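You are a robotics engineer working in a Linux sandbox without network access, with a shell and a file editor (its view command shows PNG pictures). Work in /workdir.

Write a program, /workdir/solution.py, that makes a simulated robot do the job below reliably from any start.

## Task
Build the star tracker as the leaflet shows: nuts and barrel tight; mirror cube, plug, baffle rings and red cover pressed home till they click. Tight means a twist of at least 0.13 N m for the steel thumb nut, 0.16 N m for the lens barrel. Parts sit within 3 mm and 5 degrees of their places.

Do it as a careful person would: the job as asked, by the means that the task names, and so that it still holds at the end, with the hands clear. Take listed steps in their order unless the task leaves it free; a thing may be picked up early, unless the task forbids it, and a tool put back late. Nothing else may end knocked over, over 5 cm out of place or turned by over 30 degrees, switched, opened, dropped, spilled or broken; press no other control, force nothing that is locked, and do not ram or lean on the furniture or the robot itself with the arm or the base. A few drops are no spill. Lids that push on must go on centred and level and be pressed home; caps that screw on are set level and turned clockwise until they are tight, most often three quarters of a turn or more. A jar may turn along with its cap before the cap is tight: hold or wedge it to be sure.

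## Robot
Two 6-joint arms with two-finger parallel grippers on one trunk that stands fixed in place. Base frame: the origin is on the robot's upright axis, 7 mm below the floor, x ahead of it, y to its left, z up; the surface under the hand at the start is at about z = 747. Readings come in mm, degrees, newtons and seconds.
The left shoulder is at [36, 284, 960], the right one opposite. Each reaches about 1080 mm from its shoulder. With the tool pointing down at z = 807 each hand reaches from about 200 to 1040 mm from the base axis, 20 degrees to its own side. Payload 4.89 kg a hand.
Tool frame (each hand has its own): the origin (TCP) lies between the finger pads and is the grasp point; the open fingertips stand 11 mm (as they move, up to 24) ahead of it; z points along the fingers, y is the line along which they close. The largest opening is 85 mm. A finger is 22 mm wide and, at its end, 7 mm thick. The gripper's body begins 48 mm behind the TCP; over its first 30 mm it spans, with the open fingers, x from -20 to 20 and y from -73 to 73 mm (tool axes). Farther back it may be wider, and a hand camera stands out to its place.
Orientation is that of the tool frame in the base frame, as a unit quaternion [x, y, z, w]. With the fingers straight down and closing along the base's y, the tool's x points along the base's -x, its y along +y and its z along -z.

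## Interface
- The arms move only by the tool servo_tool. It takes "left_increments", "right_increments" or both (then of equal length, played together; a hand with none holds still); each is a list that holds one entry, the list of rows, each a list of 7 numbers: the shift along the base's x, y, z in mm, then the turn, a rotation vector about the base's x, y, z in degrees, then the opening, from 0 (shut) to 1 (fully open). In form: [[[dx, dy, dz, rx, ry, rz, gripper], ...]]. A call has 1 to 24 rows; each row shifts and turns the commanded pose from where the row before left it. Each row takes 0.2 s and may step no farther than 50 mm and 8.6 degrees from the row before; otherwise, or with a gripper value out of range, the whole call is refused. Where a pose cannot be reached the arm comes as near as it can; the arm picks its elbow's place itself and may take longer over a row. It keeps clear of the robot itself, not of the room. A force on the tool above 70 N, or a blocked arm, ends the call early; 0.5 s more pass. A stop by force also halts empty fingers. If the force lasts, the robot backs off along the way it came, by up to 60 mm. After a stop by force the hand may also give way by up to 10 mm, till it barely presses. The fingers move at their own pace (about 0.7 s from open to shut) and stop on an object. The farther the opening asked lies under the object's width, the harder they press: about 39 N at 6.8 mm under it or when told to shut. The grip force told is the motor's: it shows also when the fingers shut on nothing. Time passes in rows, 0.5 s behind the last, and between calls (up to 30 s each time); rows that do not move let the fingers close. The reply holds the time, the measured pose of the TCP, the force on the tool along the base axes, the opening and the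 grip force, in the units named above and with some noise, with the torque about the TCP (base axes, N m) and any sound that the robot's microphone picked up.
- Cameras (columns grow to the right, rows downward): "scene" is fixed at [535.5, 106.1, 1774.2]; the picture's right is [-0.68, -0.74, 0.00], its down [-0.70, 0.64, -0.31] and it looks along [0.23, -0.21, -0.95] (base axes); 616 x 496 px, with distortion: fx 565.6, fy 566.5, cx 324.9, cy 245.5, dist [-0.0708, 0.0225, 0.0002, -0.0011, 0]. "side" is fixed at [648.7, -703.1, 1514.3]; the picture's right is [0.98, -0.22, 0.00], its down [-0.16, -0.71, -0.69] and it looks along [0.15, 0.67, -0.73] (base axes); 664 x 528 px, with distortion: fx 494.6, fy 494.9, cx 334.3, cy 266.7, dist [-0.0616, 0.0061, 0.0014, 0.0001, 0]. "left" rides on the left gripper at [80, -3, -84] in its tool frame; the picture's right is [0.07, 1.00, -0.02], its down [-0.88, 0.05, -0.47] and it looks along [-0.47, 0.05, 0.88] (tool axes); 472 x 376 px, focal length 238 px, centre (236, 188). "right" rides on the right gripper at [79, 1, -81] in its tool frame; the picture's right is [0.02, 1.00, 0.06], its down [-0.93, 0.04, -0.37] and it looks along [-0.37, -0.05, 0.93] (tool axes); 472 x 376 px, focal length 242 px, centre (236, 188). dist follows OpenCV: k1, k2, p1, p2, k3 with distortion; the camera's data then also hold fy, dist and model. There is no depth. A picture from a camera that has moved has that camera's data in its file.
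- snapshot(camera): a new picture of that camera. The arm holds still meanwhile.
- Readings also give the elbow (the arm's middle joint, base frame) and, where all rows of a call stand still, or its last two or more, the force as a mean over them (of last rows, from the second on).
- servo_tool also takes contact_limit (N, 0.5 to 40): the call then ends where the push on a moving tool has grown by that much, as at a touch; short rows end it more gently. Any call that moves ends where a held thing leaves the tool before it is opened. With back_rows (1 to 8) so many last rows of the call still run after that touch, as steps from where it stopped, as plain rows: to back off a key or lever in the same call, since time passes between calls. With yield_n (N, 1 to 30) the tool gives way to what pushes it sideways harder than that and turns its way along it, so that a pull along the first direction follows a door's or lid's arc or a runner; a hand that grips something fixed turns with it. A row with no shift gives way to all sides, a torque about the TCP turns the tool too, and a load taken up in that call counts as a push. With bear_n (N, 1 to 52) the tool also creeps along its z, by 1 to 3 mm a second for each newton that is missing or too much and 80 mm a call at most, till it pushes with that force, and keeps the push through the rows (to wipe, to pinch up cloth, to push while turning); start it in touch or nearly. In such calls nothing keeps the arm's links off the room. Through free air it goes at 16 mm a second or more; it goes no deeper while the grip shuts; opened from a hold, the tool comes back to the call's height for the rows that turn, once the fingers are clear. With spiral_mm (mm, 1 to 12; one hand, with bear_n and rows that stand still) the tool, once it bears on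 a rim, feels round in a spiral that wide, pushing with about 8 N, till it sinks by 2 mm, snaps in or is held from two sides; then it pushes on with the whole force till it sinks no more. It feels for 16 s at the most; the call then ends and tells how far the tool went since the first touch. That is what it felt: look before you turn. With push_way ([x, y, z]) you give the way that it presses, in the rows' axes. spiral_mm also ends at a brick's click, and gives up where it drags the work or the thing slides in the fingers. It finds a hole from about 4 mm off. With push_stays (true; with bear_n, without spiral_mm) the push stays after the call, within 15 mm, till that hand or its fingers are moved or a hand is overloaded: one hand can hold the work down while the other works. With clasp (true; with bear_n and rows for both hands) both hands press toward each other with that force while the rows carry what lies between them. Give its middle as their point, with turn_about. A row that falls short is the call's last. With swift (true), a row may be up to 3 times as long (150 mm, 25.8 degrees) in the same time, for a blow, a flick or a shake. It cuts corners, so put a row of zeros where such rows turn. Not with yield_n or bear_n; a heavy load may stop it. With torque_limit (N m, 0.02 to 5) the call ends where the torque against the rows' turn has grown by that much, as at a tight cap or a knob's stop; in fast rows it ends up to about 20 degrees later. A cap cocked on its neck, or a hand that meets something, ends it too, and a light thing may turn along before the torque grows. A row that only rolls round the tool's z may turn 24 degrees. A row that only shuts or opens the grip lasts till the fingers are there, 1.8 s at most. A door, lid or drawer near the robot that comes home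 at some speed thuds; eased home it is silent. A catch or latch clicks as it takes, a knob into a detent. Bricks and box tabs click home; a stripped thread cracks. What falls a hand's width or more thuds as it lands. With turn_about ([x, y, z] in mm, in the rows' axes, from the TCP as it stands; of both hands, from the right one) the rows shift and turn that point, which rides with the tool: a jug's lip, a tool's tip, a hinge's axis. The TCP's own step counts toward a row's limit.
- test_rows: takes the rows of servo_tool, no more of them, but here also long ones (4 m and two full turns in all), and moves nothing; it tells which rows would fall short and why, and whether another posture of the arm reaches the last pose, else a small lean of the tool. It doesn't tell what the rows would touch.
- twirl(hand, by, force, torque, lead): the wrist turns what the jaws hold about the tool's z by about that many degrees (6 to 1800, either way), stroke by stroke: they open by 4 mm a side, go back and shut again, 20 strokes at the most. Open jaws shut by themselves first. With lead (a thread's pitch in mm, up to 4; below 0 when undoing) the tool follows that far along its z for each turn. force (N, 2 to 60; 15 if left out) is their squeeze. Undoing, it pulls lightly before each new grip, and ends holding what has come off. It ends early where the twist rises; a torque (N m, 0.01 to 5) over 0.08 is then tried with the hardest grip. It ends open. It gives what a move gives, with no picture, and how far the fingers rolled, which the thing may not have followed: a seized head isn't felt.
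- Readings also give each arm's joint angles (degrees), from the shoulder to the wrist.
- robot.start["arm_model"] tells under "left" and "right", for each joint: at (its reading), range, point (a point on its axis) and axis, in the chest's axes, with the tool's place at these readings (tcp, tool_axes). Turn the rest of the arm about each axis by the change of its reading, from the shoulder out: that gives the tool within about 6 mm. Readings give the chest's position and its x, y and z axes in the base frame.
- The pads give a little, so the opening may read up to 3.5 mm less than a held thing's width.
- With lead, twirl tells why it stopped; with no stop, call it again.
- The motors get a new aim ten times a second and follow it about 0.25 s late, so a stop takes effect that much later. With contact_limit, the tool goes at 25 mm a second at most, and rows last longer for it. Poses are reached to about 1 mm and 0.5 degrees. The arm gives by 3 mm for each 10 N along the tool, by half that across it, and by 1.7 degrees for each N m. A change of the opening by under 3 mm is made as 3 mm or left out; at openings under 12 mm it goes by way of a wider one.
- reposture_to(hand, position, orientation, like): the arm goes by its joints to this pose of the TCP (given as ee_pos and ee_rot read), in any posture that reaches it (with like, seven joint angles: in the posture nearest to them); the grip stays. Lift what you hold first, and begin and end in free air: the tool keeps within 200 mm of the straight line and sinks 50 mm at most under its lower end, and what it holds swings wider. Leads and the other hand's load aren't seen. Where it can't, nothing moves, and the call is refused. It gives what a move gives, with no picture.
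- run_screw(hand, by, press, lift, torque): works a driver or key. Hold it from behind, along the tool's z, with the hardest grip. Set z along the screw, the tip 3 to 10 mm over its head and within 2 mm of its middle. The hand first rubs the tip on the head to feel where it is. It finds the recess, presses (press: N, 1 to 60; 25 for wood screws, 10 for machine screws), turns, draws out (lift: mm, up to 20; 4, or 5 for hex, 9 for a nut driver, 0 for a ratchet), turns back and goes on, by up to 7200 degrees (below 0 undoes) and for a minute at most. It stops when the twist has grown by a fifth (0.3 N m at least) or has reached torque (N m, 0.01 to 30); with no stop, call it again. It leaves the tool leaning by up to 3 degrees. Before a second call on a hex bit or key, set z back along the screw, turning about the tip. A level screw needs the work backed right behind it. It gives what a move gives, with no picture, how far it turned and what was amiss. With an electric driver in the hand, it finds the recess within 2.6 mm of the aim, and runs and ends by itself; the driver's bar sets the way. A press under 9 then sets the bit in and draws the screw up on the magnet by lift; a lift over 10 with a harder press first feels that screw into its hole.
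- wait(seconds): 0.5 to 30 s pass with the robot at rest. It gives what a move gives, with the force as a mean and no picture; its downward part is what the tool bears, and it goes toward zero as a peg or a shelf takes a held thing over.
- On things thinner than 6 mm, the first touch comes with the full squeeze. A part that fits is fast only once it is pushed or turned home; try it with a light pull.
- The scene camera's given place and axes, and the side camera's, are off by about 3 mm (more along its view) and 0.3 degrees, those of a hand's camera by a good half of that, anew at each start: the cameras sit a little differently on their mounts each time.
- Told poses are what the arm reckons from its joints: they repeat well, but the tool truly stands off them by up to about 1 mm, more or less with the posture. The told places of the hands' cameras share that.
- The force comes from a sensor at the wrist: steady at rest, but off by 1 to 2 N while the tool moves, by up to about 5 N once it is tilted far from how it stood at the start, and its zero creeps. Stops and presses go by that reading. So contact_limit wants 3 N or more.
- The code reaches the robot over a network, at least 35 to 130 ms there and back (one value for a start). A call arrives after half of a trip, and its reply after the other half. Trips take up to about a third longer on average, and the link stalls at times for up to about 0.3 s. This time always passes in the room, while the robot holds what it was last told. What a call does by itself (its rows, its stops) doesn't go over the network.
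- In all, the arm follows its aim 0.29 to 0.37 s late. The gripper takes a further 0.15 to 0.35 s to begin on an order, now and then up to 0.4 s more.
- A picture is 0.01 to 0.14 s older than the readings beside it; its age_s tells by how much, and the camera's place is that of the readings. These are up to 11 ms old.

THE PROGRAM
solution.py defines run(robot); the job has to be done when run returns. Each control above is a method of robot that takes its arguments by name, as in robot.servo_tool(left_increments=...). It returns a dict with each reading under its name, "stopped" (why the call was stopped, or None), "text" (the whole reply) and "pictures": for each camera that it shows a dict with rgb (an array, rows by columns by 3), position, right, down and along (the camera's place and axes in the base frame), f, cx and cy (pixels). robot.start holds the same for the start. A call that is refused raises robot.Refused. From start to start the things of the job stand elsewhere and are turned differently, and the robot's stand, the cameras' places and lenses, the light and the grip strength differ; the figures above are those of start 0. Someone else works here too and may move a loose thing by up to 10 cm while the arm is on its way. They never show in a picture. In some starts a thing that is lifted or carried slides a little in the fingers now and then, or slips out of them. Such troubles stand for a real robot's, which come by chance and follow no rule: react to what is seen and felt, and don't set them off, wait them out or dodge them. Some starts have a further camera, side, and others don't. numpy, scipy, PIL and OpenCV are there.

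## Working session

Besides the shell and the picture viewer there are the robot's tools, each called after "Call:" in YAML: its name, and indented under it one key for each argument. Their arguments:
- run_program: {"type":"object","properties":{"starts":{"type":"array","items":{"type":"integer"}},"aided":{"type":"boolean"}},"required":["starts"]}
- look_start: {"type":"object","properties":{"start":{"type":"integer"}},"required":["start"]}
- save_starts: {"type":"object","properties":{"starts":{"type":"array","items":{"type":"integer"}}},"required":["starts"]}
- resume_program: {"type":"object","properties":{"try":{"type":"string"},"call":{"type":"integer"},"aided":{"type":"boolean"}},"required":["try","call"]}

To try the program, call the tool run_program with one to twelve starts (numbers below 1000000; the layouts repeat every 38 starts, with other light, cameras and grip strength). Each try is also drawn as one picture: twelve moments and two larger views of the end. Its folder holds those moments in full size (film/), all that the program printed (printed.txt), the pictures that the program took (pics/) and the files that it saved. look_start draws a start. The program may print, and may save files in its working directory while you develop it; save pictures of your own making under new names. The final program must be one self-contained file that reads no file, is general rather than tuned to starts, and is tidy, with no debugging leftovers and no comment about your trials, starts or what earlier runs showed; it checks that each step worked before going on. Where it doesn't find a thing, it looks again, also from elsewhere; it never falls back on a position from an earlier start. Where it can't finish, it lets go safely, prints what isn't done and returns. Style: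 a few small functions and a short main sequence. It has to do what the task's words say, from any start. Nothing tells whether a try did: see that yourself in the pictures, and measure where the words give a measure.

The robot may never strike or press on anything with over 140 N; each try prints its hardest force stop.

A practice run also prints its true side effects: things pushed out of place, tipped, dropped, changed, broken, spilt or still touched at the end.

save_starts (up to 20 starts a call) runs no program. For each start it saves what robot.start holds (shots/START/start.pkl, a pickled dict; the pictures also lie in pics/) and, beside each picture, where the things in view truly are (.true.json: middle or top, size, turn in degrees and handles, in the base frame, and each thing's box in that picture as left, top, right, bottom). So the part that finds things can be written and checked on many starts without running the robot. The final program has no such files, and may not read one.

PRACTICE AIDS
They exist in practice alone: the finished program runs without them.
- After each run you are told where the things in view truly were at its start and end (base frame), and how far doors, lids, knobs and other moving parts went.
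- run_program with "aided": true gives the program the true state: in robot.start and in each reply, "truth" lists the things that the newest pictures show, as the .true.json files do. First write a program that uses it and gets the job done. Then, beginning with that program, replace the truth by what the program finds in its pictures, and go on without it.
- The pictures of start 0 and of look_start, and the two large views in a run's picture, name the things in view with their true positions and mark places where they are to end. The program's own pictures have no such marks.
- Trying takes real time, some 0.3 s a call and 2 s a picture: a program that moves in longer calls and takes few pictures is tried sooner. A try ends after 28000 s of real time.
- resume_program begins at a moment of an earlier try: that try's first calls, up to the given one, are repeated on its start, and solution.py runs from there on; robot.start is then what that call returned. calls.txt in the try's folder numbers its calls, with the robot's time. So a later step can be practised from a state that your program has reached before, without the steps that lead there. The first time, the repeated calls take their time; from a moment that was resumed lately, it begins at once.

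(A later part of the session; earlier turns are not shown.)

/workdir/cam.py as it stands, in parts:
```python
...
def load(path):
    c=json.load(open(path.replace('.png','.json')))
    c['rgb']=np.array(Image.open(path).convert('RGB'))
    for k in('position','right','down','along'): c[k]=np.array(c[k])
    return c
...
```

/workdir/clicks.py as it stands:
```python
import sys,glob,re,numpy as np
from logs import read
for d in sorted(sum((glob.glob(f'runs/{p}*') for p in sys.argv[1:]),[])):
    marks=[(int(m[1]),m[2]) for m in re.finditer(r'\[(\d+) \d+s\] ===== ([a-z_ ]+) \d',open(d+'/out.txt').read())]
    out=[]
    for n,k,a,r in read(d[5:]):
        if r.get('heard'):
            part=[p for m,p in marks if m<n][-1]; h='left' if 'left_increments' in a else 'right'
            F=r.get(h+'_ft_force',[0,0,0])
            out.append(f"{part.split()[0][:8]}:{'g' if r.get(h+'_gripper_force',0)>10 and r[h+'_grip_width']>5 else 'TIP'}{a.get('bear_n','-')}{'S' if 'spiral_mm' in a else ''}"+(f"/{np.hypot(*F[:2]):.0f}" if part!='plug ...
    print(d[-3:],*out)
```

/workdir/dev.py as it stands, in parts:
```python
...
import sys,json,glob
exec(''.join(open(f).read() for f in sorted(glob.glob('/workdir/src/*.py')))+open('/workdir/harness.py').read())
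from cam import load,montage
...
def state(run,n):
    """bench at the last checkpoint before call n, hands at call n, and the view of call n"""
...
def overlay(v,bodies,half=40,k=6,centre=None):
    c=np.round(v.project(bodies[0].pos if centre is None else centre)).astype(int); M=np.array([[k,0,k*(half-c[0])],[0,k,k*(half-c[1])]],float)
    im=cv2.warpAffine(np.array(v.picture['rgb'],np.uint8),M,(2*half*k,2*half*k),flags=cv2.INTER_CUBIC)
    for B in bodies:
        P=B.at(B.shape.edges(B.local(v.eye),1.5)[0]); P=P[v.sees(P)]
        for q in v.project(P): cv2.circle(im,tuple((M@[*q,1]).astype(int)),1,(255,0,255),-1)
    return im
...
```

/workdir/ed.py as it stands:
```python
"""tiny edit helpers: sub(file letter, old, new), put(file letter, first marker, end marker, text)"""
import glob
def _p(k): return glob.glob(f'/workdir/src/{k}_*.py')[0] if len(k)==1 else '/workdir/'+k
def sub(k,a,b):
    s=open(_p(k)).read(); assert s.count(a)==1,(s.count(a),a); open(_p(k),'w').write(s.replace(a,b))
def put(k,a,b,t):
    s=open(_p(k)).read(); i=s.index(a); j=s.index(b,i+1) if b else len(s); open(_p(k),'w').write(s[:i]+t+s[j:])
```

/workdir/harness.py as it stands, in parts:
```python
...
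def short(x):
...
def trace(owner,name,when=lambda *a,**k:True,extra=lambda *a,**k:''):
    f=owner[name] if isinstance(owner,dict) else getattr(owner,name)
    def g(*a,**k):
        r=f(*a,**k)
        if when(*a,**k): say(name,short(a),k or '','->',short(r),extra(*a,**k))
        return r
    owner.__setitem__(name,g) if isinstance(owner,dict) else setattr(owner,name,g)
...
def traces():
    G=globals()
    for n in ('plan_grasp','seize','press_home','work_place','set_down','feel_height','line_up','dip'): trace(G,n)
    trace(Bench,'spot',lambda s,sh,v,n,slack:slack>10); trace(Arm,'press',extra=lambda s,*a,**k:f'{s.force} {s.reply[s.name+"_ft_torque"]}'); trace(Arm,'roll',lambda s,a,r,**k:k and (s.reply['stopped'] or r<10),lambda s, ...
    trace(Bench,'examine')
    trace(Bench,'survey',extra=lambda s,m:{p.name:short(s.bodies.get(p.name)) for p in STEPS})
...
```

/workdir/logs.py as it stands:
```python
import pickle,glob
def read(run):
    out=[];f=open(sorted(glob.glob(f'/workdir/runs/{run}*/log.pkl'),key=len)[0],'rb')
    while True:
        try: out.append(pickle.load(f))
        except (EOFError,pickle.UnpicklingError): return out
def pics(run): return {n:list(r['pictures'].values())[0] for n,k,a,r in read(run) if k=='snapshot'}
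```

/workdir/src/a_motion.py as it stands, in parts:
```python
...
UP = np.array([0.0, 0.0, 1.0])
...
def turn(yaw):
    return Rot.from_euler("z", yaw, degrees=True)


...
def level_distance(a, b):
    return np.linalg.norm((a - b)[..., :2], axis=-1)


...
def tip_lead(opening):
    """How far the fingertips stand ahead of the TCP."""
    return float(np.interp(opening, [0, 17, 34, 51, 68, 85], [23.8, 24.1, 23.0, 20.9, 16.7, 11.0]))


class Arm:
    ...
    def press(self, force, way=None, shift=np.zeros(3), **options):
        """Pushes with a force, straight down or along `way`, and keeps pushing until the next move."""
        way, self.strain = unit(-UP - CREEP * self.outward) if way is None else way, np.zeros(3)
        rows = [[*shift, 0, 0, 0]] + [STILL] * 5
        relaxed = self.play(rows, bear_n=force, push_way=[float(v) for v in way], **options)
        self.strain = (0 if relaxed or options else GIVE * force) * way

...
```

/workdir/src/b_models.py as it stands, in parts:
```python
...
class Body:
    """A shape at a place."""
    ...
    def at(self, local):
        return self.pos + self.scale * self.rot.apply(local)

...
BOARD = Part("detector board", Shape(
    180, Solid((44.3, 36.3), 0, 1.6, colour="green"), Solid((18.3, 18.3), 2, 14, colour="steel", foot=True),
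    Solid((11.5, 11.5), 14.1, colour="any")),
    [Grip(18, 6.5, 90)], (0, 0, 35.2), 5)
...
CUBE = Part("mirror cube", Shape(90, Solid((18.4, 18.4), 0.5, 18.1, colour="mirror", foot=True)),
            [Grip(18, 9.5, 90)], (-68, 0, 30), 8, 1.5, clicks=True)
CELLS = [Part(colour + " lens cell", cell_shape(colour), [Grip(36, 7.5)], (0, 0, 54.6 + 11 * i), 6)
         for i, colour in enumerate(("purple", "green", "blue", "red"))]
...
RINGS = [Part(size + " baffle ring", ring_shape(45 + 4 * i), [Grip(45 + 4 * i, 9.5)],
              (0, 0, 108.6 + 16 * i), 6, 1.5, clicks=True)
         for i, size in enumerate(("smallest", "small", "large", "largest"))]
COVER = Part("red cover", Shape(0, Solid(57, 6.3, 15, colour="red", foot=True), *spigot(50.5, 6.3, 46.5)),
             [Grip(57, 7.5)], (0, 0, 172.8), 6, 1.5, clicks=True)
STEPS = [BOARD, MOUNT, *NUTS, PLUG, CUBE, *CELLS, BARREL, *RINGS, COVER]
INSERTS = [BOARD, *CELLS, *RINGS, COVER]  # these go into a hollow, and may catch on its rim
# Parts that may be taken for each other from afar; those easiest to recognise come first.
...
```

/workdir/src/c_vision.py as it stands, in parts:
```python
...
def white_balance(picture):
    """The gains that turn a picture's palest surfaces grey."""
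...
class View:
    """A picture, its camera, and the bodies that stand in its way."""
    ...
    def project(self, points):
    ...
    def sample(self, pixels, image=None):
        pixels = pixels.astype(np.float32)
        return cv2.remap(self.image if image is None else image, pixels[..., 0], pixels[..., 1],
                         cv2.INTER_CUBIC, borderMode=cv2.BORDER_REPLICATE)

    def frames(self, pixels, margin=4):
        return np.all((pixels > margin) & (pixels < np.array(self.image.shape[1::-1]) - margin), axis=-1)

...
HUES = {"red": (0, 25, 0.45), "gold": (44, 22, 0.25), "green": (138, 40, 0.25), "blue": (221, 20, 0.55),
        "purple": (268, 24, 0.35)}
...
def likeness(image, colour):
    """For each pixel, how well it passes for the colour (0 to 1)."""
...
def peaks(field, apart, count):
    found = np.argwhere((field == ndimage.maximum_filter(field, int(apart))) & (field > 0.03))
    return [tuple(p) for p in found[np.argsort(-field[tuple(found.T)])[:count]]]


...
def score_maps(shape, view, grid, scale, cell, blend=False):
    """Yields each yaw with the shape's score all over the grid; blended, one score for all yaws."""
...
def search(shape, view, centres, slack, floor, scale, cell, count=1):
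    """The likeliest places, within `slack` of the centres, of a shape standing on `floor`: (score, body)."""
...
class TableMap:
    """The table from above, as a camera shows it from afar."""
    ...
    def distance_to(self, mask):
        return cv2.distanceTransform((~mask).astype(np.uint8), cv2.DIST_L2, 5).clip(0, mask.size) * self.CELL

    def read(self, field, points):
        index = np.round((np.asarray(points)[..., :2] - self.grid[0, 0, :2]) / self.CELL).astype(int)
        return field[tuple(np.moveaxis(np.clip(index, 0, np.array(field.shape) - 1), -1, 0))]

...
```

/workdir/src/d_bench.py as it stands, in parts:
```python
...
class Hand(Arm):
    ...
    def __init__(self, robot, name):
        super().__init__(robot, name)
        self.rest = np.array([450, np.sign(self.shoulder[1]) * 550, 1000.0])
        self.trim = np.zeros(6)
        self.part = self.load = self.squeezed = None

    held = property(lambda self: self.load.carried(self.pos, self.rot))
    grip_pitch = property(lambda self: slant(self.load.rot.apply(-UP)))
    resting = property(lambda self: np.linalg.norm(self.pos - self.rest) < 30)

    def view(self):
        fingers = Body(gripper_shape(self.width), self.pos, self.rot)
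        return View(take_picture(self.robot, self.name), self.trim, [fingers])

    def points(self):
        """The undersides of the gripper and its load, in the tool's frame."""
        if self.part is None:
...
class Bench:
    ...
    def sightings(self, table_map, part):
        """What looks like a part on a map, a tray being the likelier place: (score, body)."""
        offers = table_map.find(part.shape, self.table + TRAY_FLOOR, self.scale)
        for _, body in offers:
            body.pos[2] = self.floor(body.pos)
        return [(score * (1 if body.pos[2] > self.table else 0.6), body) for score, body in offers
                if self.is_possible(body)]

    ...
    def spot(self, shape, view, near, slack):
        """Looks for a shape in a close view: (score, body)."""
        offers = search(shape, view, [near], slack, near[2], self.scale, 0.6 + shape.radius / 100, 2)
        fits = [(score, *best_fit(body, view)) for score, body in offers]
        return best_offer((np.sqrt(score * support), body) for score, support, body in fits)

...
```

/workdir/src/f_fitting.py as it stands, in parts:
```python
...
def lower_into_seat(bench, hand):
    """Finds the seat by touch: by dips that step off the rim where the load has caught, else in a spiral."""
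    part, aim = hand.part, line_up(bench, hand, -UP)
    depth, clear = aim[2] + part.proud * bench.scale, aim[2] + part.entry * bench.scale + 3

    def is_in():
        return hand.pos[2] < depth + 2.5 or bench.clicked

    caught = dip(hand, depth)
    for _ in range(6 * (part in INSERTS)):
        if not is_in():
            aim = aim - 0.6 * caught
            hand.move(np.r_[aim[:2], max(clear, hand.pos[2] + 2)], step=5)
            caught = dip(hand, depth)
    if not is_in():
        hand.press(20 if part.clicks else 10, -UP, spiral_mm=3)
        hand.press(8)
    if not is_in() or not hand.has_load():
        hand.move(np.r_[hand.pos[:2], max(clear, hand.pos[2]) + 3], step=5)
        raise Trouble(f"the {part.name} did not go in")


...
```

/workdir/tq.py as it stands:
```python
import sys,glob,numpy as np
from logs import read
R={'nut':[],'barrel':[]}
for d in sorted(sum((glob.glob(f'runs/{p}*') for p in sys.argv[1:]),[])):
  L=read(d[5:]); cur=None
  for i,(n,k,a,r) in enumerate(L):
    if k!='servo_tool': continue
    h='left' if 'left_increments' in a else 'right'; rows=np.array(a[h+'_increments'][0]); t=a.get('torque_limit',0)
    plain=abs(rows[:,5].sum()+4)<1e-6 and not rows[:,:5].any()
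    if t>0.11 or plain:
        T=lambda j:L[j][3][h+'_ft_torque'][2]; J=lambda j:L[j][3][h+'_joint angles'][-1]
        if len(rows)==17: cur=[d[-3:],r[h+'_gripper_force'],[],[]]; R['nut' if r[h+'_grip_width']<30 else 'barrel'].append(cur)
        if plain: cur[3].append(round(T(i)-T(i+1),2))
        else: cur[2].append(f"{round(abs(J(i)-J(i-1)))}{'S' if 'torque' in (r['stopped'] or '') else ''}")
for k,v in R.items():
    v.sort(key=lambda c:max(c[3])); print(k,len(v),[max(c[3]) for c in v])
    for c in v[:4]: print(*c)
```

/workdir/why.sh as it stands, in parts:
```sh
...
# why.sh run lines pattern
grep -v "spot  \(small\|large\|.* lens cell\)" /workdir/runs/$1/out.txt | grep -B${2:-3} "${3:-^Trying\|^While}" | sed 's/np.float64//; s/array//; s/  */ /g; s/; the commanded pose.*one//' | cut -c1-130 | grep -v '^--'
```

```bash
cd /workdir && rm -rf src_034 && cp -r src src_034; python3 clicks.py 034 | cut -c1-200; python3 tq.py 034 | cut -c1-200 | tail -32; python3 - <<'E'
import glob,re,collections
R=collections.defaultdict(list)
for f in sorted(glob.glob('runs/034_start*/out.txt')):
    cur=None
    for l in open(f):
        m=re.search(r'===== (.*) \d\d:',l)
        if m: cur=m.group(1); R[cur].append('')
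        if ' dip ' in l: R[cur][-1]+='d'
        if 'spiral_mm' in l: R[cur][-1]+='S'
for k in R: print(k,R[k])
E
sed -n '/===== detector/,/seize/p' runs/034_start182/out.txt | cut -c1-170; sed -n '/===== detector/,/seize/p' runs/034_start178/out.txt | cut -c1-170; grep -o "^\[[0-9]* [0-9]*s\] survey\|'smallest baffle.*" runs/034_start183/out.txt | cut -c1-260;  sed -n '/===== smallest/,/seize/p' runs/034_start183/out.txt | cut -c1-150
```

```text
173 plug:g25 mirror:g18/2 smallest:g36/3 small:g45/2 large:g27/2 largest:g36/2 red:g27/2
178 plug:g25 mirror:g27/6 smallest:g27/2 small:g27/1 large:g36/1 largest:g36/3 red:g18/4!pop, pop red:g27/5!snap, snap red:TIP27/2
179 plug:g33 mirror:g20S/1 smallest:g36/3 small:g36/2 large:g27/0 largest:g36/1 red:g27/1
180 plug:g16 mirror:g27/3 smallest:g36/4 small:g27/2 large:g27/2 largest:g36/1 red:g27/1
181 plug:g25 mirror:g27/4 smallest:g45/3 small:g45/2 large:g27/1 largest:TIP27/4 red:g18/2
182 plug:g25 mirror:g27/5 smallest:g36/3 small:g36/3 large:g36/3 largest:g36/1 red:g18/1
183 plug:g25 mirror:g27/4 smallest:g36/2 small:g36/1 large:g27/2 largest:g45/3 red:g27/1
184 plug:g33 mirror:g27/9 smallest:g27/1 small:g27/2 large:g45/1 largest:g36/0 red:g27/0
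185 plug:g25 mirror:g27/5 smallest:g36/3 small:g18/3 large:g36/2 largest:g27/1 red:g18/1
186 plug:g16 mirror:g27/0 smallest:g18/1 small:g36/1 large:g18/3 largest:g27/1 red:g18/1
nut 20 [0.14, 0.15, 0.15, 0.17, 0.17, 0.17, 0.17, 0.17, 0.17, 0.17, 0.17, 0.18, 0.18, 0.18, 0.19, 0.19, 0.2, 0.21, 0.21, 0.28]
178 45.7 ['27S', '30', '8S'] [0.13, 0.14, 0.14, 0.11]
183 50.8 ['18S', '16S'] [0.15]
184 37.3 ['17S', '15S'] [0.15]
173 44.6 ['6S', '1S'] [0.17]
barrel 10 [0.26, 0.27, 0.27, 0.27, 0.28, 0.28, 0.28, 0.29, 0.29, 0.29]
179 43.0 ['3S', '3S'] [0.26]
173 44.4 ['4S', '1S'] [0.27]
183 50.2 ['2S', '2S'] [0.27]
186 49.9 ['6S', '2S'] [0.27]
set_up ['', '', '', '', '', '', '', '', '', '']
detector board ['dddddddS', 'dddddddS', 'dddddddS', 'ddd', 'd', 'ddddddd', 'dddddddS', 'd', 'dddddd', 'dddddddS']
lens mount ['d', 'd', 'd', 'd', 'd', 'd', 'd', 'd', 'd', 'd']
far thumb nut ['d', 'd', 'd', 'd', 'd', 'd', 'd', 'd', 'd', 'd']
near thumb nut ['d', 'd', 'd', 'd', 'd', 'd', 'd', 'd', 'd', 'd']
plug ['', '', '', '', '', '', '', '', '', '']
mirror cube ['d', 'dS', 'dS', 'dS', 'd', 'dS', 'd', 'dS', 'd', 'd']
purple lens cell ['d', 'd', 'd', 'd', 'd', 'd', 'd', 'd', 'd', 'd']
green lens cell ['d', 'd', 'd', 'd', 'd', 'dd', 'd', 'd', 'd', 'd']
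blue lens cell ['d', 'd', 'd', 'd', 'd', 'd', 'd', 'd', 'd', 'd']
red lens cell ['d', 'd', 'd', 'd', 'd', 'd', 'd', 'd', 'd', 'd']
lens barrel ['d', 'd', 'd', 'd', 'd', 'd', 'd', 'd', 'd', 'd']
smallest baffle ring ['d', 'd', 'd', 'd', 'd', 'd', 'ddddd', 'd', 'd', 'd']
small baffle ring ['d', 'd', 'd', 'd', 'd', 'd', 'd', 'd', 'dddddd', 'd']
large baffle ring ['d', 'd', 'd', 'd', 'd', 'd', 'd', 'd', 'd', 'd']
largest baffle ring ['d', 'd', 'd', 'd', 'd', 'd', 'dd', 'd', 'd', 'd']
red cover ['d', 'd', 'd', 'd', 'd', 'd', 'd', 'd', 'd', 'd']
park ['', '', '', '', '', '', '', '', '', '']
[46 147s] ===== detector board 21:16:10 cpu 58
[46 147s] plan_grasp  detector board  -> left c14.8 [643.8 255.6 775.2] [ 0.   0.  12.9] o12 True 
[48 166s] spot  detector board  [643.8 255.6 744.8] 15  -> 0.26 [643.5 255.8 744.8]/100.9 
Trying again: the detector board is not where it seemed to be
[59 187s] examine  detector board [643.8 255.6 744.8]  -> 0.26 [643.  255.9 748.3]/102.0/L1 
[69 229s] examine  detector board [643.8 254.  744.8]  -> 0.16 [642.4 252.3 747.8]/101.8/L13 
[78 267s] examine  detector board [ 736.9 -653.4  740.5]  -> 0.13 [ 729.2 -630.4  740.5]/97.3 
[88 306s] examine  detector board [847.2 180.  744.8]  -> 0.87 [847.1 179.7 744.8]/56.6 
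[90 328s] survey    ->  {'detector board': '[847.1 179.7 744.8]/56.6', 'lens mount': '[789.6 288.2 744.8]/100.0', 'far thumb nut': '[685.2 135.  744.8]/0.0', 'near thumb 
[90 328s] plan_grasp  detector board  -> left c2.4 [847.1 179.7 775.2] [  0.    0.  -33.4] o12 True 
[92 345s] spot  detector board  [847.1 179.7 744.8] 15  -> 0.84 [847.3 179.7 744.8]/57.1 
[92 345s] plan_grasp  detector board  -> left c0.2 [847.3 179.7 775.2] [  0.    0.  -32.9] o12 True 
[96 351s] seize  detector board [847.3 179.7 744.8]/57.1 left c0.2 [847.3 179.7 775.2] [  0.    0.  -32.9] o12 True  -> l[847.1 179.5 774.7]w17.6 
[41 126s] ===== detector board 21:14:15 cpu 57
[41 126s] plan_grasp  detector board  -> left c3.1 [906.6 349.2 772.5] [ 0.   0.  88.8] o12 True 
[43 145s] spot  detector board  [906.6 349.2 742.2] 15  -> 0.46 [905.5 345.9 742.2]/88.4 
[43 145s] plan_grasp  detector board  -> left c0.6 [905.5 345.9 772.5] [ 0.   0.  88.4] o12 True 
[47 152s] seize  detector board [905.5 345.9 742.2]/88.4 left c0.6 [905.5 345.9 772.5] [ 0.   0.  88.4] o12 True  -> l[905.9 345.8 772.4]w17.1 
[11 48s] survey
'smallest baffle ring': '[ 690.6 -536.7  742.6]/0.0', 'small baffle ring': '[ 809.4 -500.1  742.6]/0.0', 'large baffle ring': '[ 751.8 -667.8  742.6]/0.0', 'largest baffle ring': '[ 780.6 -606.6  742.6]/0.0', 'red cover': '[ 661.8 -619.2  742.6]/0.0'}
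[44 146s] survey
'smallest baffle ring': '[ 689.1 -536.4  744.2]/0.0', 'small baffle ring': '[ 809.4 -498.9  744.2]/0.0', 'large baffle ring': '[ 750.  -666.   744.2]/0.0', 'largest baffle ring': '[ 780.6 -604.8  744.2]/0.0', 'red cover': '[ 661.8 -617.4  744.2]/0.0'}
[292 678s] survey
'smallest baffle ring': '[ 689.1 -536.4  744.2]/0.0', 'small baffle ring': '[ 809.4 -498.9  744.2]/0.0', 'large baffle ring': '[ 750.  -666.   744.2]/0.0', 'largest baffle ring': '[ 780.6 -604.8  744.2]/0.0', 'red cover': '[ 661.8 -617.4  744.2]/0.0'}
[367 848s] survey
'smallest baffle ring': '[ 689.1 -536.4  744.2]/0.0', 'small baffle ring': '[ 809.4 -498.9  744.2]/0.0', 'large baffle ring': '[ 750.  -666.   744.2]/0.0', 'largest baffle ring': '[ 780.6 -604.8  744.2]/0.0', 'red cover': '[ 661.8 -617.4  744.2]/0.0'}
[484 1070s] survey
'smallest baffle ring': '[ 778.8 -592.2  744.2]/0.0', 'small baffle ring': '[ 748.2 -669.6  744.2]/0.0', 'large baffle ring': '[ 690.6 -533.1  744.2]/0.0', 'largest baffle ring': '[ 807.6 -496.8  744.2]/0.0', 'red cover': '[ 661.8 -617.4  744.2]/0.0'}
[570 1281s] survey
'smallest baffle ring': '[ 690.8 -537.2  744.2]/0.0', 'small baffle ring': '[ 809.4 -498.9  744.2]/0.0', 'large baffle ring': '[ 750.  -666.   744.2]/0.0', 'largest baffle ring': '[ 780.6 -604.8  744.2]/0.0', 'red cover': '[ 661.8 -617.4  744.2]/0.0'}
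[544 1201s] ===== smallest baffle ring 21:32:12 cpu 146
[544 1201s] plan_grasp  smallest baffle ring  -> right c1.0 [ 778.8 -592.2  775.3] [  0.   0. -30.] o12 True 
[547 1209s] spot  smallest baffle ring  [ 778.8 -592.2  744.2] 15  -> 0.35 [ 773.5 -604.3  744.2]/-0.0 
[547 1209s] spot  small baffle ring  [ 778.8 -592.2  744.2] 15  -> 0.43 [ 780.4 -601.2  744.2]/0.0 
[547 1209s] spot  large baffle ring  [ 778.8 -592.2  744.2] 15  -> 0.51 [ 776.6 -601.6  744.2]/-0.0 
[547 1209s] spot  largest baffle ring  [ 778.8 -592.2  744.2] 15  -> 0.85 [ 782.4 -605.9  744.2]/-0.0 
Trying again: the largest baffle ring was taken for the smallest baffle ring
[558 1230s] examine  smallest baffle ring [ 807.6 -496.8  744.2]  -> 0.46 [ 814.4 -497.3  746.1]/0.1/L9 
[568 1264s] examine  smallest baffle ring [ 804.6 -493.   744.2]  -> 0.68 [ 690.8 -537.2  744.2]/0.0 
[570 1281s] survey    ->  {'detector board': '', 'lens mount': '', 'far thumb nut': '', 'near thumb nut': '', 'plug': '', 'mirror cube': '', 'purple l
[570 1281s] plan_grasp  smallest baffle ring  -> right c2.1 [ 690.8 -537.2  775.3] [  0.   0. -15.] o12 True 
[572 1286s] spot  smallest baffle ring  [ 690.8 -537.2  744.2] 15  -> 0.87 [ 691.2 -537.1  744.2]/-0.0 
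[572 1286s] spot  small baffle ring  [ 690.8 -537.2  744.2] 15  -> 0.59 [ 685.5 -535.9  744.2]/0.0 
[572 1286s] spot  large baffle ring  [ 690.8 -537.2  744.2] 15  -> 0.48 [ 687.4 -535.5  744.2]/-0.0 
[572 1286s] spot  largest baffle ring  [ 690.8 -537.2  744.2] 15  -> 0.34 [ 685.5 -540.2  744.2]/-0.0 
[572 1286s] plan_grasp  smallest baffle ring  -> right c0.1 [ 691.2 -537.1  775.3] [  0.   0. -15.] o12 True 
[576 1294s] seize  smallest baffle ring [ 691.2 -537.1  744.2]/-15.1 right c0.1 [ 691.2 -537.1  775.3] [  0.   0. -15.] o12 True  -> r[ 690.6 -537.6  
```

```bash
cd /workdir && for s in 173 178 179 183 186 182; do echo == $s; sed -n '/===== detector/,/===== lens mount/p' runs/034_start$s/out.txt | grep -E "line_up|press |check_load" | cut -c1-130; done; cat > /tmp/t.py <<'E'
exec(open('dev.py').read())
ims=[]
for run,n in (('034_start183',484),('034_start182',46)):
    b,h,v=state(run,n); m=TableMap(v,b.table+8)
    px=v.project(m.grid); im=(np.clip(v.sample(px),0,255)*v.frames(px,1)[...,None]).astype(np.uint8)
    for mask,c in ((m.top,(255,255,0)),(m.leaflet,(255,0,255))):
        cs,_=cv2.findContours(mask.astype(np.uint8),cv2.RETR_LIST,cv2.CHAIN_APPROX_SIMPLE); cv2.drawContours(im,cs,-1,c,1)
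    ims.append(im)
cv2.imwrite('/tmp/m1.png',np.vstack(ims)[...,::-1])
E
python3 /tmp/t.py
```

```text
== 173
[54 177s] best check_load [765.7  51.6 793.8]/29.8/L1 d [0.2 0.1 0.2] [ 1.1  0.6 -0.1] sup 0.91
[54 177s] best check_load [765.7  51.6 793.2]/29.9/L1 d [ 0.2  0.1 -0.4] [ 0.7  0.4 -0.1] sup 0.87
[57 180s] line_up  l[766.   50.3 802.9]w17.3 [-0. -0. -1.]  -> [765.9  50.5 795.6] 
[59 184s] press l[766.1  50.1 800.1]w17.3 8  ->  [-0.7  0.   7.7] [0.07, -0.13, 0.02]
[62 188s] press l[765.3  50.2 800.2]w17.3 8  ->  [ 0.3 -1.   6.8] [0.17, 0.17, 0.01]
[65 192s] press l[765.8  50.8 800.3]w17.3 8  ->  [-2.8 -1.3 10.1] [0.27, 0.11, 0.05]
[68 196s] press l[765.7  49.8 800.4]w17.3 8  ->  [-1.7  0.7  8.5] [-0.04, 0.12, -0.05]
[71 201s] press l[765.9  50.7 800.2]w17.3 8  ->  [ 1.  -0.3  6.5] [0.15, 0.18, -0.01]
[74 205s] press l[766.1  50.2 800.1]w17.3 8  ->  [-2.1 -1.4  9.9] [0.31, 0.25, 0.04]
[77 210s] press l[767.1  50.7 800.3]w17.3 8  ->  [ 0.6 -0.8  7. ] [0.13, -0.07, 0.02]
[78 226s] press l[763.2  49.8 794.2]w17.3 10 [-0. -0. -1.] {'spiral_mm': 3} ->  [ 3.2 -7.9  8.4] [0.13, -0.01, -0.14]
[79 228s] press l[763.1  50.2 794.2]w17.3 8  ->  [ 1.2 -5.2  7.1] [0.16, 0.0, -0.06]
== 178
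[50 156s] best check_load [695.5 136.6 800.3]/0.7 d [ 0.  -0.2 -0.2] [-0.   0.5  0.1] sup 0.86
[50 156s] best check_load [695.5 136.6 800.3]/0.7 d [ 0.  -0.2 -0.2] [-0.   0.5  0.1] sup 0.86
[53 163s] line_up  l[695.5 136.5 808.7]w17.1 [-0. -0. -1.]  -> [695.6 136.5 801.7] 
[55 166s] press l[695.8 136.5 806.3]w17.1 8  ->  [-1.2  0.8  8.8] [0.09, 0.24, 0.03]
[58 170s] press l[696.1 135.8 806.5]w17.1 8  ->  [1.9 1.  5.3] [-0.17, 0.08, 0.04]
[61 174s] press l[696.8 136.4 806.4]w17.1 8  ->  [-1.6  0.7  8.3] [0.06, -0.08, 0.04]
[64 179s] press l[696.5 135.7 806.3]w17.1 8  ->  [-2.8  1.9  9.8] [-0.24, -0.08, 0.0]
[67 183s] press l[695.6 136.2 806.5]w17.1 8  ->  [-1.8  1.1 10.4] [0.1, 0.28, 0.07]
[70 187s] press l[695.9 136.2 806.2]w17.1 8  ->  [-0.3  1.5  7.1] [-0.21, 0.19, -0.01]
[73 191s] press l[696.5 136.  806.5]w17.1 8  ->  [-0.4  1.7  7.6] [-0.22, 0.05, 0.05]
[74 208s] press l[693.1 140.6 799.6]w17.1 10 [-0. -0. -1.] {'spiral_mm': 3} ->  [-7.8 -1.1  9.6] [-0.29, 0.03, -0.02]
[75 210s] press l[693.2 140.6 799.7]w17.1 8  ->  [-6.8 -1.5  7.5] [-0.26, 0.07, -0.02]
== 179
[63 185s] best check_load [760.5 -14.8 803.3]/0.2/L1 d [-0.   0.   0.2] [-0.9  0.   0.1] sup 0.96
[63 185s] best check_load [760.4 -14.8 803. ]/0.2/L1 d [-0.1 -0.  -0.1] [-0.3  0.   0.1] sup 0.90
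[66 188s] line_up  l[760.1 -13.8 812.9]w16.8 [-0. -0. -1.]  -> [759.7 -14.2 804.3] 
[68 192s] press l[759.8 -14.1 808.4]w16.8 8  ->  [ 1.4 -1.3  8.1] [0.14, 0.15, 0.02]
[71 196s] press l[760.2 -14.3 808.4]w16.8 8  ->  [0.1 0.5 7.3] [0.1, 0.18, 0.03]
[74 200s] press l[759.5 -15.  808.5]w16.8 8  ->  [0.2 0.9 7.5] [-0.05, 0.42, -0.04]
[77 205s] press l[760.5 -15.7 808.6]w16.8 8  ->  [ 0.2 -0.9  8.2] [-0.01, 0.19, 0.0]
[80 209s] press l[760.  -14.4 808.5]w16.8 8  ->  [-0.2 -0.2  8.7] [0.21, 0.25, 0.04]
[83 214s] press l[761.8 -14.4 808.6]w16.8 8  ->  [ 0.6 -0.4  8.4] [-0.1, -0.02, 0.0]
[86 218s] press l[760.2 -14.4 808.6]w16.8 8  ->  [ 2.  -1.3  6.2] [0.22, 0.12, -0.04]
[87 235s] press l[758.1 -11.4 801.9]w16.8 10 [-0. -0. -1.] {'spiral_mm': 3} ->  [-7.3 -0.9 10.8] [0.06, 0.02, -0.28]
[88 237s] press l[758.8 -11.4 802. ]w16.8 8  ->  [-4.9 -1.4  5.8] [-0.1, 0.09, -0.14]
== 183
[65 200s] best check_load [ 701.  -186.7  803.1]/0.4 d [ 0.1  0.  -0.1] [-0.3  0.1  0. ] sup 0.83
[65 200s] best check_load [ 701.  -186.7  802.6]/0.4/L1 d [ 0.1  0.  -0.6] [0.6 0.1 0.1] sup 0.82
[68 204s] line_up  r[ 700.6 -185.9  812.6]w17.7 [-0. -0. -1.]  -> [ 700.4 -186.5  804.3] 
[70 207s] press r[ 700.5 -186.   808.6]w17.7 8  ->  [-0.4  0.4  7.7] [0.17, 0.12, -0.02]
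[73 212s] press r[ 701.  -186.7  808.6]w17.7 8  ->  [-0.3  1.6  7.6] [-0.06, -0.21, 0.02]
[76 216s] press r[ 700.3 -187.1  808. ]w17.7 8  ->  [-1.3 -2.2  8.8] [0.15, 0.18, 0.06]
[79 220s] press r[ 700.3 -187.3  808.1]w17.7 8  ->  [0.6 0.  8.6] [0.07, 0.17, -0.02]
[82 225s] press r[ 701.  -186.8  808.3]w17.7 8  ->  [-0.6  2.   7.7] [-0.1, -0.21, 0.0]
[85 229s] press r[ 701.2 -187.3  808.2]w17.7 8  ->  [0.4 1.1 6.6] [-0.08, -0.22, 0.02]
[88 234s] press r[ 700.  -186.5  808.4]w17.7 8  ->  [-1.2  0.6  7.9] [0.16, -0.29, 0.02]
[89 238s] press r[ 700.6 -185.7  803.3]w17.7 10 [-0. -0. -1.] {'spiral_mm': 3} ->  [ 0.6 -0.1  0.9] [-0.05, -0.07, 0.01]
[90 240s] press r[ 701.  -185.6  803.2]w17.7 8  ->  [-2.6  0.3  8.9] [-0.01, 0.12, 0.02]
== 186
[54 168s] best check_load [763.9 -15.6 811.5]/0.1 d [ 0.3  0.  -0.8] [-0.3 -0.  -0.1] sup 0.93
[54 168s] best check_load [764.  -15.6 811.1]/0.1/L1 d [ 0.3  0.  -1.2] [ 0.4  0.  -0. ] sup 0.88
[57 171s] line_up  l[764.2 -14.8 820.8]w16.7 [-0. -0. -1.]  -> [764.3 -14.6 812.8] 
[59 174s] press l[764.3 -14.6 817.7]w16.7 8  ->  [-1.4  0.4  7.9] [0.13, 0.06, 0.03]
[62 178s] press l[764.6 -15.5 818.1]w16.7 8  ->  [ 0.9 -0.3  9.3] [-0.24, 0.11, 0.04]
[65 182s] press l[764.1 -14.5 817.7]w16.7 8  ->  [-0.7  0.8  6.2] [0.0, 0.11, 0.01]
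[68 187s] press l[764.3 -14.5 817.5]w16.7 8  ->  [-1.1 -0.5  8.4] [0.0, 0.01, 0.03]
[71 191s] press l[764.5 -13.4 817.4]w16.7 8  ->  [ 0.4 -0.7  6.7] [0.19, 0.19, 0.02]
[74 195s] press l[764.7 -14.6 818. ]w16.7 8  ->  [0.3 1.  7.1] [-0.06, -0.11, 0.03]
[77 199s] press l[764.  -13.8 817.5]w16.7 8  ->  [2.1 0.6 8. ] [0.13, 0.12, -0.03]
[78 216s] press l[760.9 -16.4 810.7]w16.7 10 [-0. -0. -1.] {'spiral_mm': 3} ->  [-1.9 -6.9  8.4] [-0.04, 0.01, 0.18]
[79 218s] press l[761.2 -16.2 810.7]w16.7 8  ->  [-3.  -5.7  8.2] [0.02, -0.06, -0.06]
== 182
[99 355s] best check_load [766.7 -14.2 802.9]/0.5/L1 d [ 0.4  0.  -0.8] [-0.2 -0.  -0.1] sup 0.85
[99 355s] best check_load [766.8 -14.2 802.5]/0.5 d [ 0.4  0.  -1.2] [ 0.4  0.  -0. ] sup 0.82
[102 358s] line_up  l[765.9 -14.7 812.2]w17.6 [-0. -0. -1.]  -> [766.8 -13.9 804.8] 
[104 362s] press l[766.3 -15.  809.6]w17.6 8  ->  [-1.1  1.2  8.1] [-0.14, 0.2, -0.05]
[107 366s] press l[766.4 -12.8 809.8]w17.6 8  ->  [-0.2  0.2  7.7] [0.14, 0.2, -0.02]
[110 370s] press l[767.8 -14.2 809.7]w17.6 8  ->  [ 0.4 -1.1  7.7] [0.04, -0.1, -0.04]
[113 374s] press l[767.3 -14.1 809.6]w17.6 8  ->  [0.3 0.8 7.9] [-0.09, -0.11, 0.0]
[116 378s] press l[766.3 -13.1 809.7]w17.6 8  ->  [-0.5 -0.1  7.3] [0.15, 0.21, 0.0]
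[119 382s] press l[767.  -14.4 809.4]w17.6 8  ->  [-1.5  2.3  9.3] [-0.08, -0.2, 0.02]
[122 386s] press l[766.  -14.1 804.9]w17.6 8  ->  [0.7 1.2 9.8] [0.16, 0.21, -0.05]
```

View /tmp/m1.png

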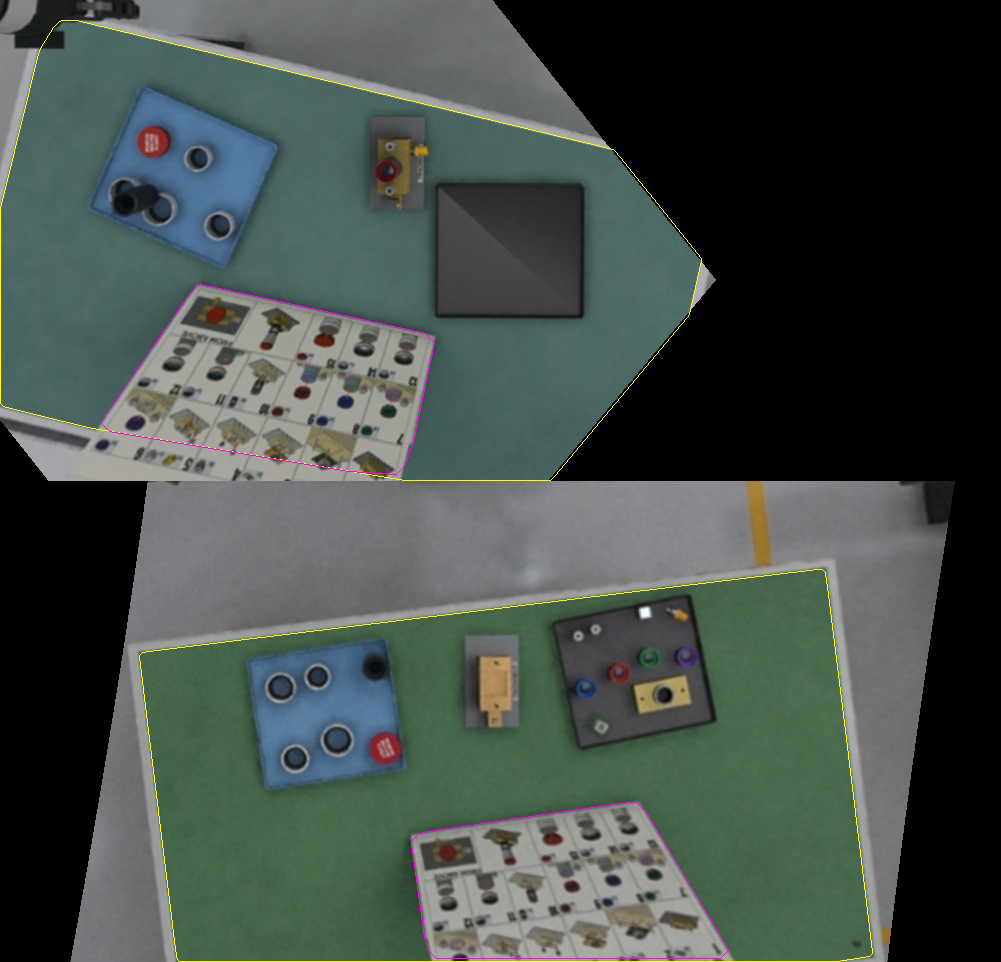

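```bash
cd /workdir && cat > /tmp/e.py <<'E'
from ed import *
sub('b','''INSERTS = [BOARD, *CELLS, *RINGS, COVER]  # these go into a hollow, and may catch on its rim''',
'''STACKED = [*CELLS, *RINGS, COVER]  # each of these has a spigot that may catch on the rim below''')
sub('f','part in INSERTS','part in STACKED')
sub('f','''    if not is_in():
        hand.press(20 if''','''    if not is_in() and hand.slide < 2.5:  # a part that has slid to the fingertips would be pushed out of them
        hand.press(20 if''')
sub('d','''    resting = property(''','''    slide = property(lambda self: self.load.pos[2] - tip_lead(self.width) - self.part.grips[0].tip * self.load.scale)
    resting = property(''')
sub('harness.py',"trace(Bench,'examine')","trace(Bench,'examine'); trace(G,'check_load',extra=lambda h,*a:f'slide {h.slide:.1f}')")
E
PYTHONPATH=. python3 /tmp/e.py; awk 'length>120{print FILENAME": "FNR}' src/*.py; cat > /tmp/t.py <<'E'
exec(open('dev.py').read())
b,h,v=state('034_start182',46); m=TableMap(v,b.table+8)
for part in (BOARD,CUBE):
    print(part.name,[(round(s,2),B.pos[:2].round().tolist()) for s,B in sorted(b.sightings(m,part),key=lambda o:-o[0])[:8]])
print([(round(s,2),short(B)) for s,B in search(BOARD.shape,v,[np.array([847,180,0])],10,b.table+4.3,b.scale,1.5)])
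grid = m.grid * [1, 1, 0] + (b.table+4.3) * UP
_, rough = next(score_maps(BOARD.shape, v, grid, b.scale, m.CELL, blend=True))
rough *= (m.distance_to(m.top) < 15) & ~m.leaflet
print([(round(float(rough[p]),2),grid[p][:2].round().tolist()) for p in peaks(rough,24/m.CELL,8)])
B=Body(BOARD.shape,[847,180,b.table+4.3],turn(57),b.scale)
c=v.sample(v.project(B.at(np.array([[16,0,1],[-16,0,1],[0,14,1],[0,-14,1],[16,12,1],[35,0,0],[0,0,14],[7,7,14]])))[None]); print(c[0],likeness(c,'green'),likeness(c,'steel'))
cv2.imwrite('/tmp/m1.png',overlay(v,[],half=30,k=10,centre=B.pos)[...,::-1])
E
python3 /tmp/t.py
```

```text
detector board [(0.3, [644.0, 256.0]), (0.29, [723.0, 263.0]), (0.26, [847.0, 178.0]), (0.24, [674.0, 167.0]), (0.14, [584.0, 590.0]), (0.13, [583.0, 571.0]), (0.12, [824.0, 619.0]), (0.12, [753.0, 610.0])]
mirror cube [(0.92, [644.0, 254.0]), (0.86, [847.0, 176.0]), (0.78, [674.0, 166.0]), (0.78, [685.0, 135.0]), (0.68, [788.0, 288.0]), (0.59, [826.0, 359.0]), (0.59, [628.0, 319.0]), (0.59, [869.0, 146.0])]
[(0.26, '[848.5 177.  744.8]/58.5')]
[(0.34, [723.0, 261.0]), (0.3, [644.0, 256.0]), (0.29, [1247.0, 671.0]), (0.29, [584.0, 589.0]), (0.29, [1234.0, 634.0]), (0.28, [826.0, 619.0]), (0.28, [890.0, 628.0]), (0.28, [1261.0, -589.0])]
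[[ 91.1  95.1  89.5]
 [ 50.7  62.9  53.4]
 [ 59.   72.8  60.6]
 [ 63.3  72.1  60.3]
 [ 61.9  72.1  62.1]
 [ 72.7  72.8  73.9]
 [ 98.5  99.1 101.6]
 [104.4 113.1 101.3]] [[0.  0.2 0.1 0.  0.  0.  0.  0. ]] [[0.4 0.1 0.2 0.2 0.2 0.2 0.5 0.6]]
```

View /tmp/m1.png

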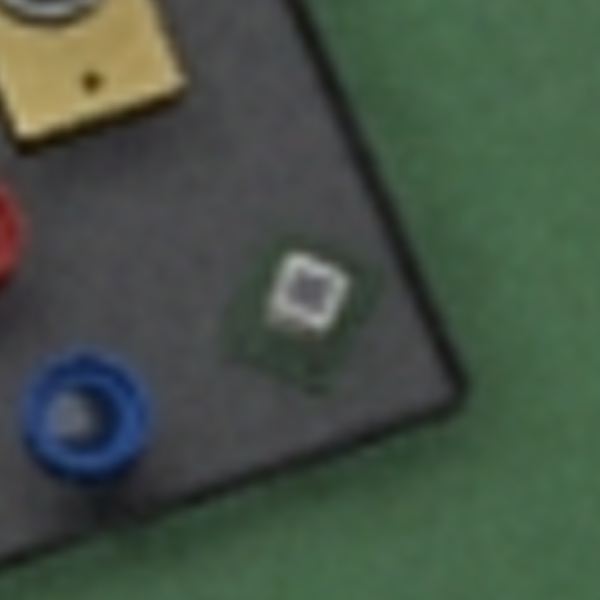

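```bash
cd /workdir && cat t21.py; cat > t23.py <<'E'
exec(open('dev.py').read())
from multiprocessing import Pool
BOARD.shape.solids[0].colour='dull green'
V=(0.25,0.16,0.11)
def job(run):
    try:
        T=open(f'runs/{run}/out.txt').read()
        m=re.search(r'\[(\d+) \d+s\] seize  detector board \[(.*?)\]',T); n=int(m.group(1)); p=np.array([float(x) for x in m.group(2).split()])
        L=read(run); n1=max(k for k,kind,a,r in L if kind=='snapshot' and k<n); n0=max(k for k,kind,a,r in L if kind=='snapshot' and k<n and a['camera']=='scene')
        b,h,v=state(run,n1); pic=[r for k,kind,a,r in L if k==n0][0]['pictures']['scene']
        sv=View({**pic,'rgb':pic['rgb']*white_balance(L[0][3]['pictures']['scene'])},b.scene_trim); mp=TableMap(sv,b.table+8); out=[]
        for vivid in V:
            HUES['dull green']=(138,40,vivid)
            S=b.sightings(mp,BOARD)
            out+=[max([s for s,B in S if level_distance(B.pos,p)<10],default=0),max([s for s,B in S if level_distance(B.pos,p)>=10],default=0),b.spot(BOARD.shape,v,p,15)[0]]
        return run,out
    except Exception as e: return run,None
if __name__=='__main__':
    runs={}
    for d in sorted(glob.glob('runs/02[2-9]_*')+glob.glob('runs/03*_*')): runs.setdefault(d.split('start')[1],d.split('/')[1])
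    with Pool(2) as P: R=[r for r in P.imap(job,list(runs.values())) if r[1]]
    A=np.array([r[1] for r in R]); print(len(R))
    for i,vv in enumerate(V):
        t,f,c=A[:,3*i:3*i+3].T; o=np.argsort(t/f)[:8]
        print(vv,'ratio median',np.median(t/f).round(2),[(R[j][0][9:],round(t[j],2),round(f[j],2)) for j in o],'\n   close',np.sort(c)[:6].round(2).tolist(),np.median(c).round(2))
E
timeout 570 python3 t23.py | sed 's/np.float64//g'
```

```text
"""score matrix of every part's template at every true place, in the parked scene pictures"""
exec(open('dev.py').read())
import re
WB=len(sys.argv)<2
from multiprocessing import Pool
cv2.setNumThreads(1)
def setup(d):
    run=d.split('/')[1]; s=int(run.split('start')[1])%38
    f=open(d+'/log.pkl','rb'); L=[pickle.load(f) for _ in range(6)]
    class R: start=L[0][3]
    b=Bench(R); pic=next(r['pictures']['scene'] for n,k,a,r in L if k=='snapshot')
    if WB: pic={**pic,'rgb':pic['rgb']*white_balance(R.start['pictures']['scene'])}
    txt=open(d+'/out.txt').read()
    b.table=float(re.search(r'work_place +-> \[(.*?)\]',txt)[1].split()[2]); b.scale=float(re.search(r'seize.*w([\d.]+)',txt)[1])/56
    T=json.load(open(f'shots/{s}/pics/000_scene.true.json'))['things']; h=T[0]
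    b.map=TableMap(View(pic,b.scene_trim),b.table+8)
    return run,b,T,Body(HOUSING.shape,np.r_[h['centre'][:2],b.table],turn(h['yaw']),b.scale)
_lsa=linear_sum_assignment; M=[]
def linear_sum_assignment(S,maximize):
    I,J=_lsa(S,maximize=True); parts=sys._getframe(1).f_locals['parts']
    for i,j in zip(I,J):
        Q=S.copy(); Q[[k for k,p in enumerate(parts) if p.shape is parts[i].shape],j]=-99; m=S[I,J].sum()-Q[_lsa(Q,maximize=True)].sum()
        if m<0.15: M.append(f'{parts[i].name} {np.exp(S[i,j])-.1:.2f} m{m:.2f}')
    return I,J
def one(d):
    M.clear()
    try: run,b,T,H=setup(d)
    except Exception as e: return ''
    try: map_parts(b,H)
    except Trouble: map_parts(b,H)
    out=[]
    for p in STEPS:
        tt=[t for t in T if t['name']=={'red cover':'baffle cover'}.get(p.name,p.name) or p in NUTS and 'nut' in t['name']]
        if p.name not in b.bodies: out.append('MISSING '+p.name); continue
        e=min([level_distance(b.bodies[p.name].pos,np.array(t['centre'])) for t in tt],default=0)
        if e>7:
            o=min(T,key=lambda t:level_distance(b.bodies[p.name].pos,np.array(t['centre'])))
            sc=lambda c:best_offer(search(p.shape,b.map.view,[np.array(c)],6,b.table+TRAY_FLOOR,b.scale,1.0))[0]
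            out.append(f'{p.name} ({sc(tt[0]["centre"]):.2f}) at {o["name"]} d{level_distance(b.bodies[p.name].pos,np.array(o["centre"])):.0f} ({sc(b.bodies[p.name].pos):.2f})')
    return run+': '+' | '.join(out+M) if out+M else '.'
if __name__=='__main__':
    ds={d.split('start')[1]:d for d in sorted(glob.glob('runs/0[123]*')) if os.path.exists(d+'/state0.pkl')}
    print(' '.join(r if r in '.' else '\n'+r+'\n' for r in Pool(2).map(one,list(ds.values()))))
0Traceback (most recent call last):
  File "/workdir/t23.py", line 24, in <module>
    t,f,c=A[:,3*i:3*i+3].T; o=np.argsort(t/f)[:8]
          ~^^^^^^^^^^^^^
IndexError: too many indices for array: array is 1-dimensional, but 2 were indexed
```

```bash
cd /workdir && sed -i 's/except Exception as e: return run,None/except Exception as e: print(run,repr(e)[:80]); return run,None/' t23.py && timeout 40 python3 t23.py | head -4
```

```text
022_start40 NameError("name 're' is not defined")
034_start183 NameError("name 're' is not defined")
034_start184 NameError("name 're' is not defined")
034_start185 NameError("name 're' is not defined")Traceback (most recent call last):
  File "/workdir/t23.py", line 24, in <module>
    t,f,c=A[:,3*i:3*i+3].T; o=np.argsort(t/f)[:8]
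          ~^^^^^^^^^^^^^
IndexError: too many indices for array: array is 1-dimensional, but 2 were indexed
Exception ignored on flushing sys.stdout:
BrokenPipeError: [Errno 32] Broken pipe
```

```bash
cd /workdir && sed -i '2i import re; cv2.setNumThreads(1)' t23.py && timeout 575 python3 t23.py | sed 's/np.float64//g'
```

```text
024_start126 AttributeError("'NoneType' object has no attribute 'group'")
033_start178 AttributeError("'NoneType' object has no attribute 'group'")
79
0.25 ratio median 2.19 [('40', (0.0), (0.39)), ('128', (0.0), (0.7)), ('143', (0.0), (0.81)), ('144', (0.0), (0.58)), ('182', (0.27), (0.3)), ('161', (0.32), (0.35)), ('142', (0.36), (0.34)), ('42', (0.4), (0.37))] 
   close [0.62, 0.66, 0.7, 0.8, 0.83, 0.83] 0.88
0.16 ratio median 2.36 [('128', (0.0), (0.77)), ('144', (0.0), (0.69)), ('143', (0.0), (0.82)), ('40', (0.3), (0.39)), ('161', (0.51), (0.35)), ('182', (0.45), (0.3)), ('156', (0.51), (0.34)), ('142', (0.52), (0.34))] 
   close [0.66, 0.67, 0.71, 0.83, 0.84, 0.84] 0.89
0.11 ratio median 2.4 [('128', (0.0), (0.78)), ('144', (0.0), (0.71)), ('143', (0.0), (0.82)), ('40', (0.35), (0.39)), ('156', (0.53), (0.34)), ('142', (0.57), (0.34)), ('161', (0.58), (0.35)), ('118', (0.64), (0.37))] 
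   close [0.66, 0.68, 0.72, 0.83, 0.84, 0.84] 0.89
```

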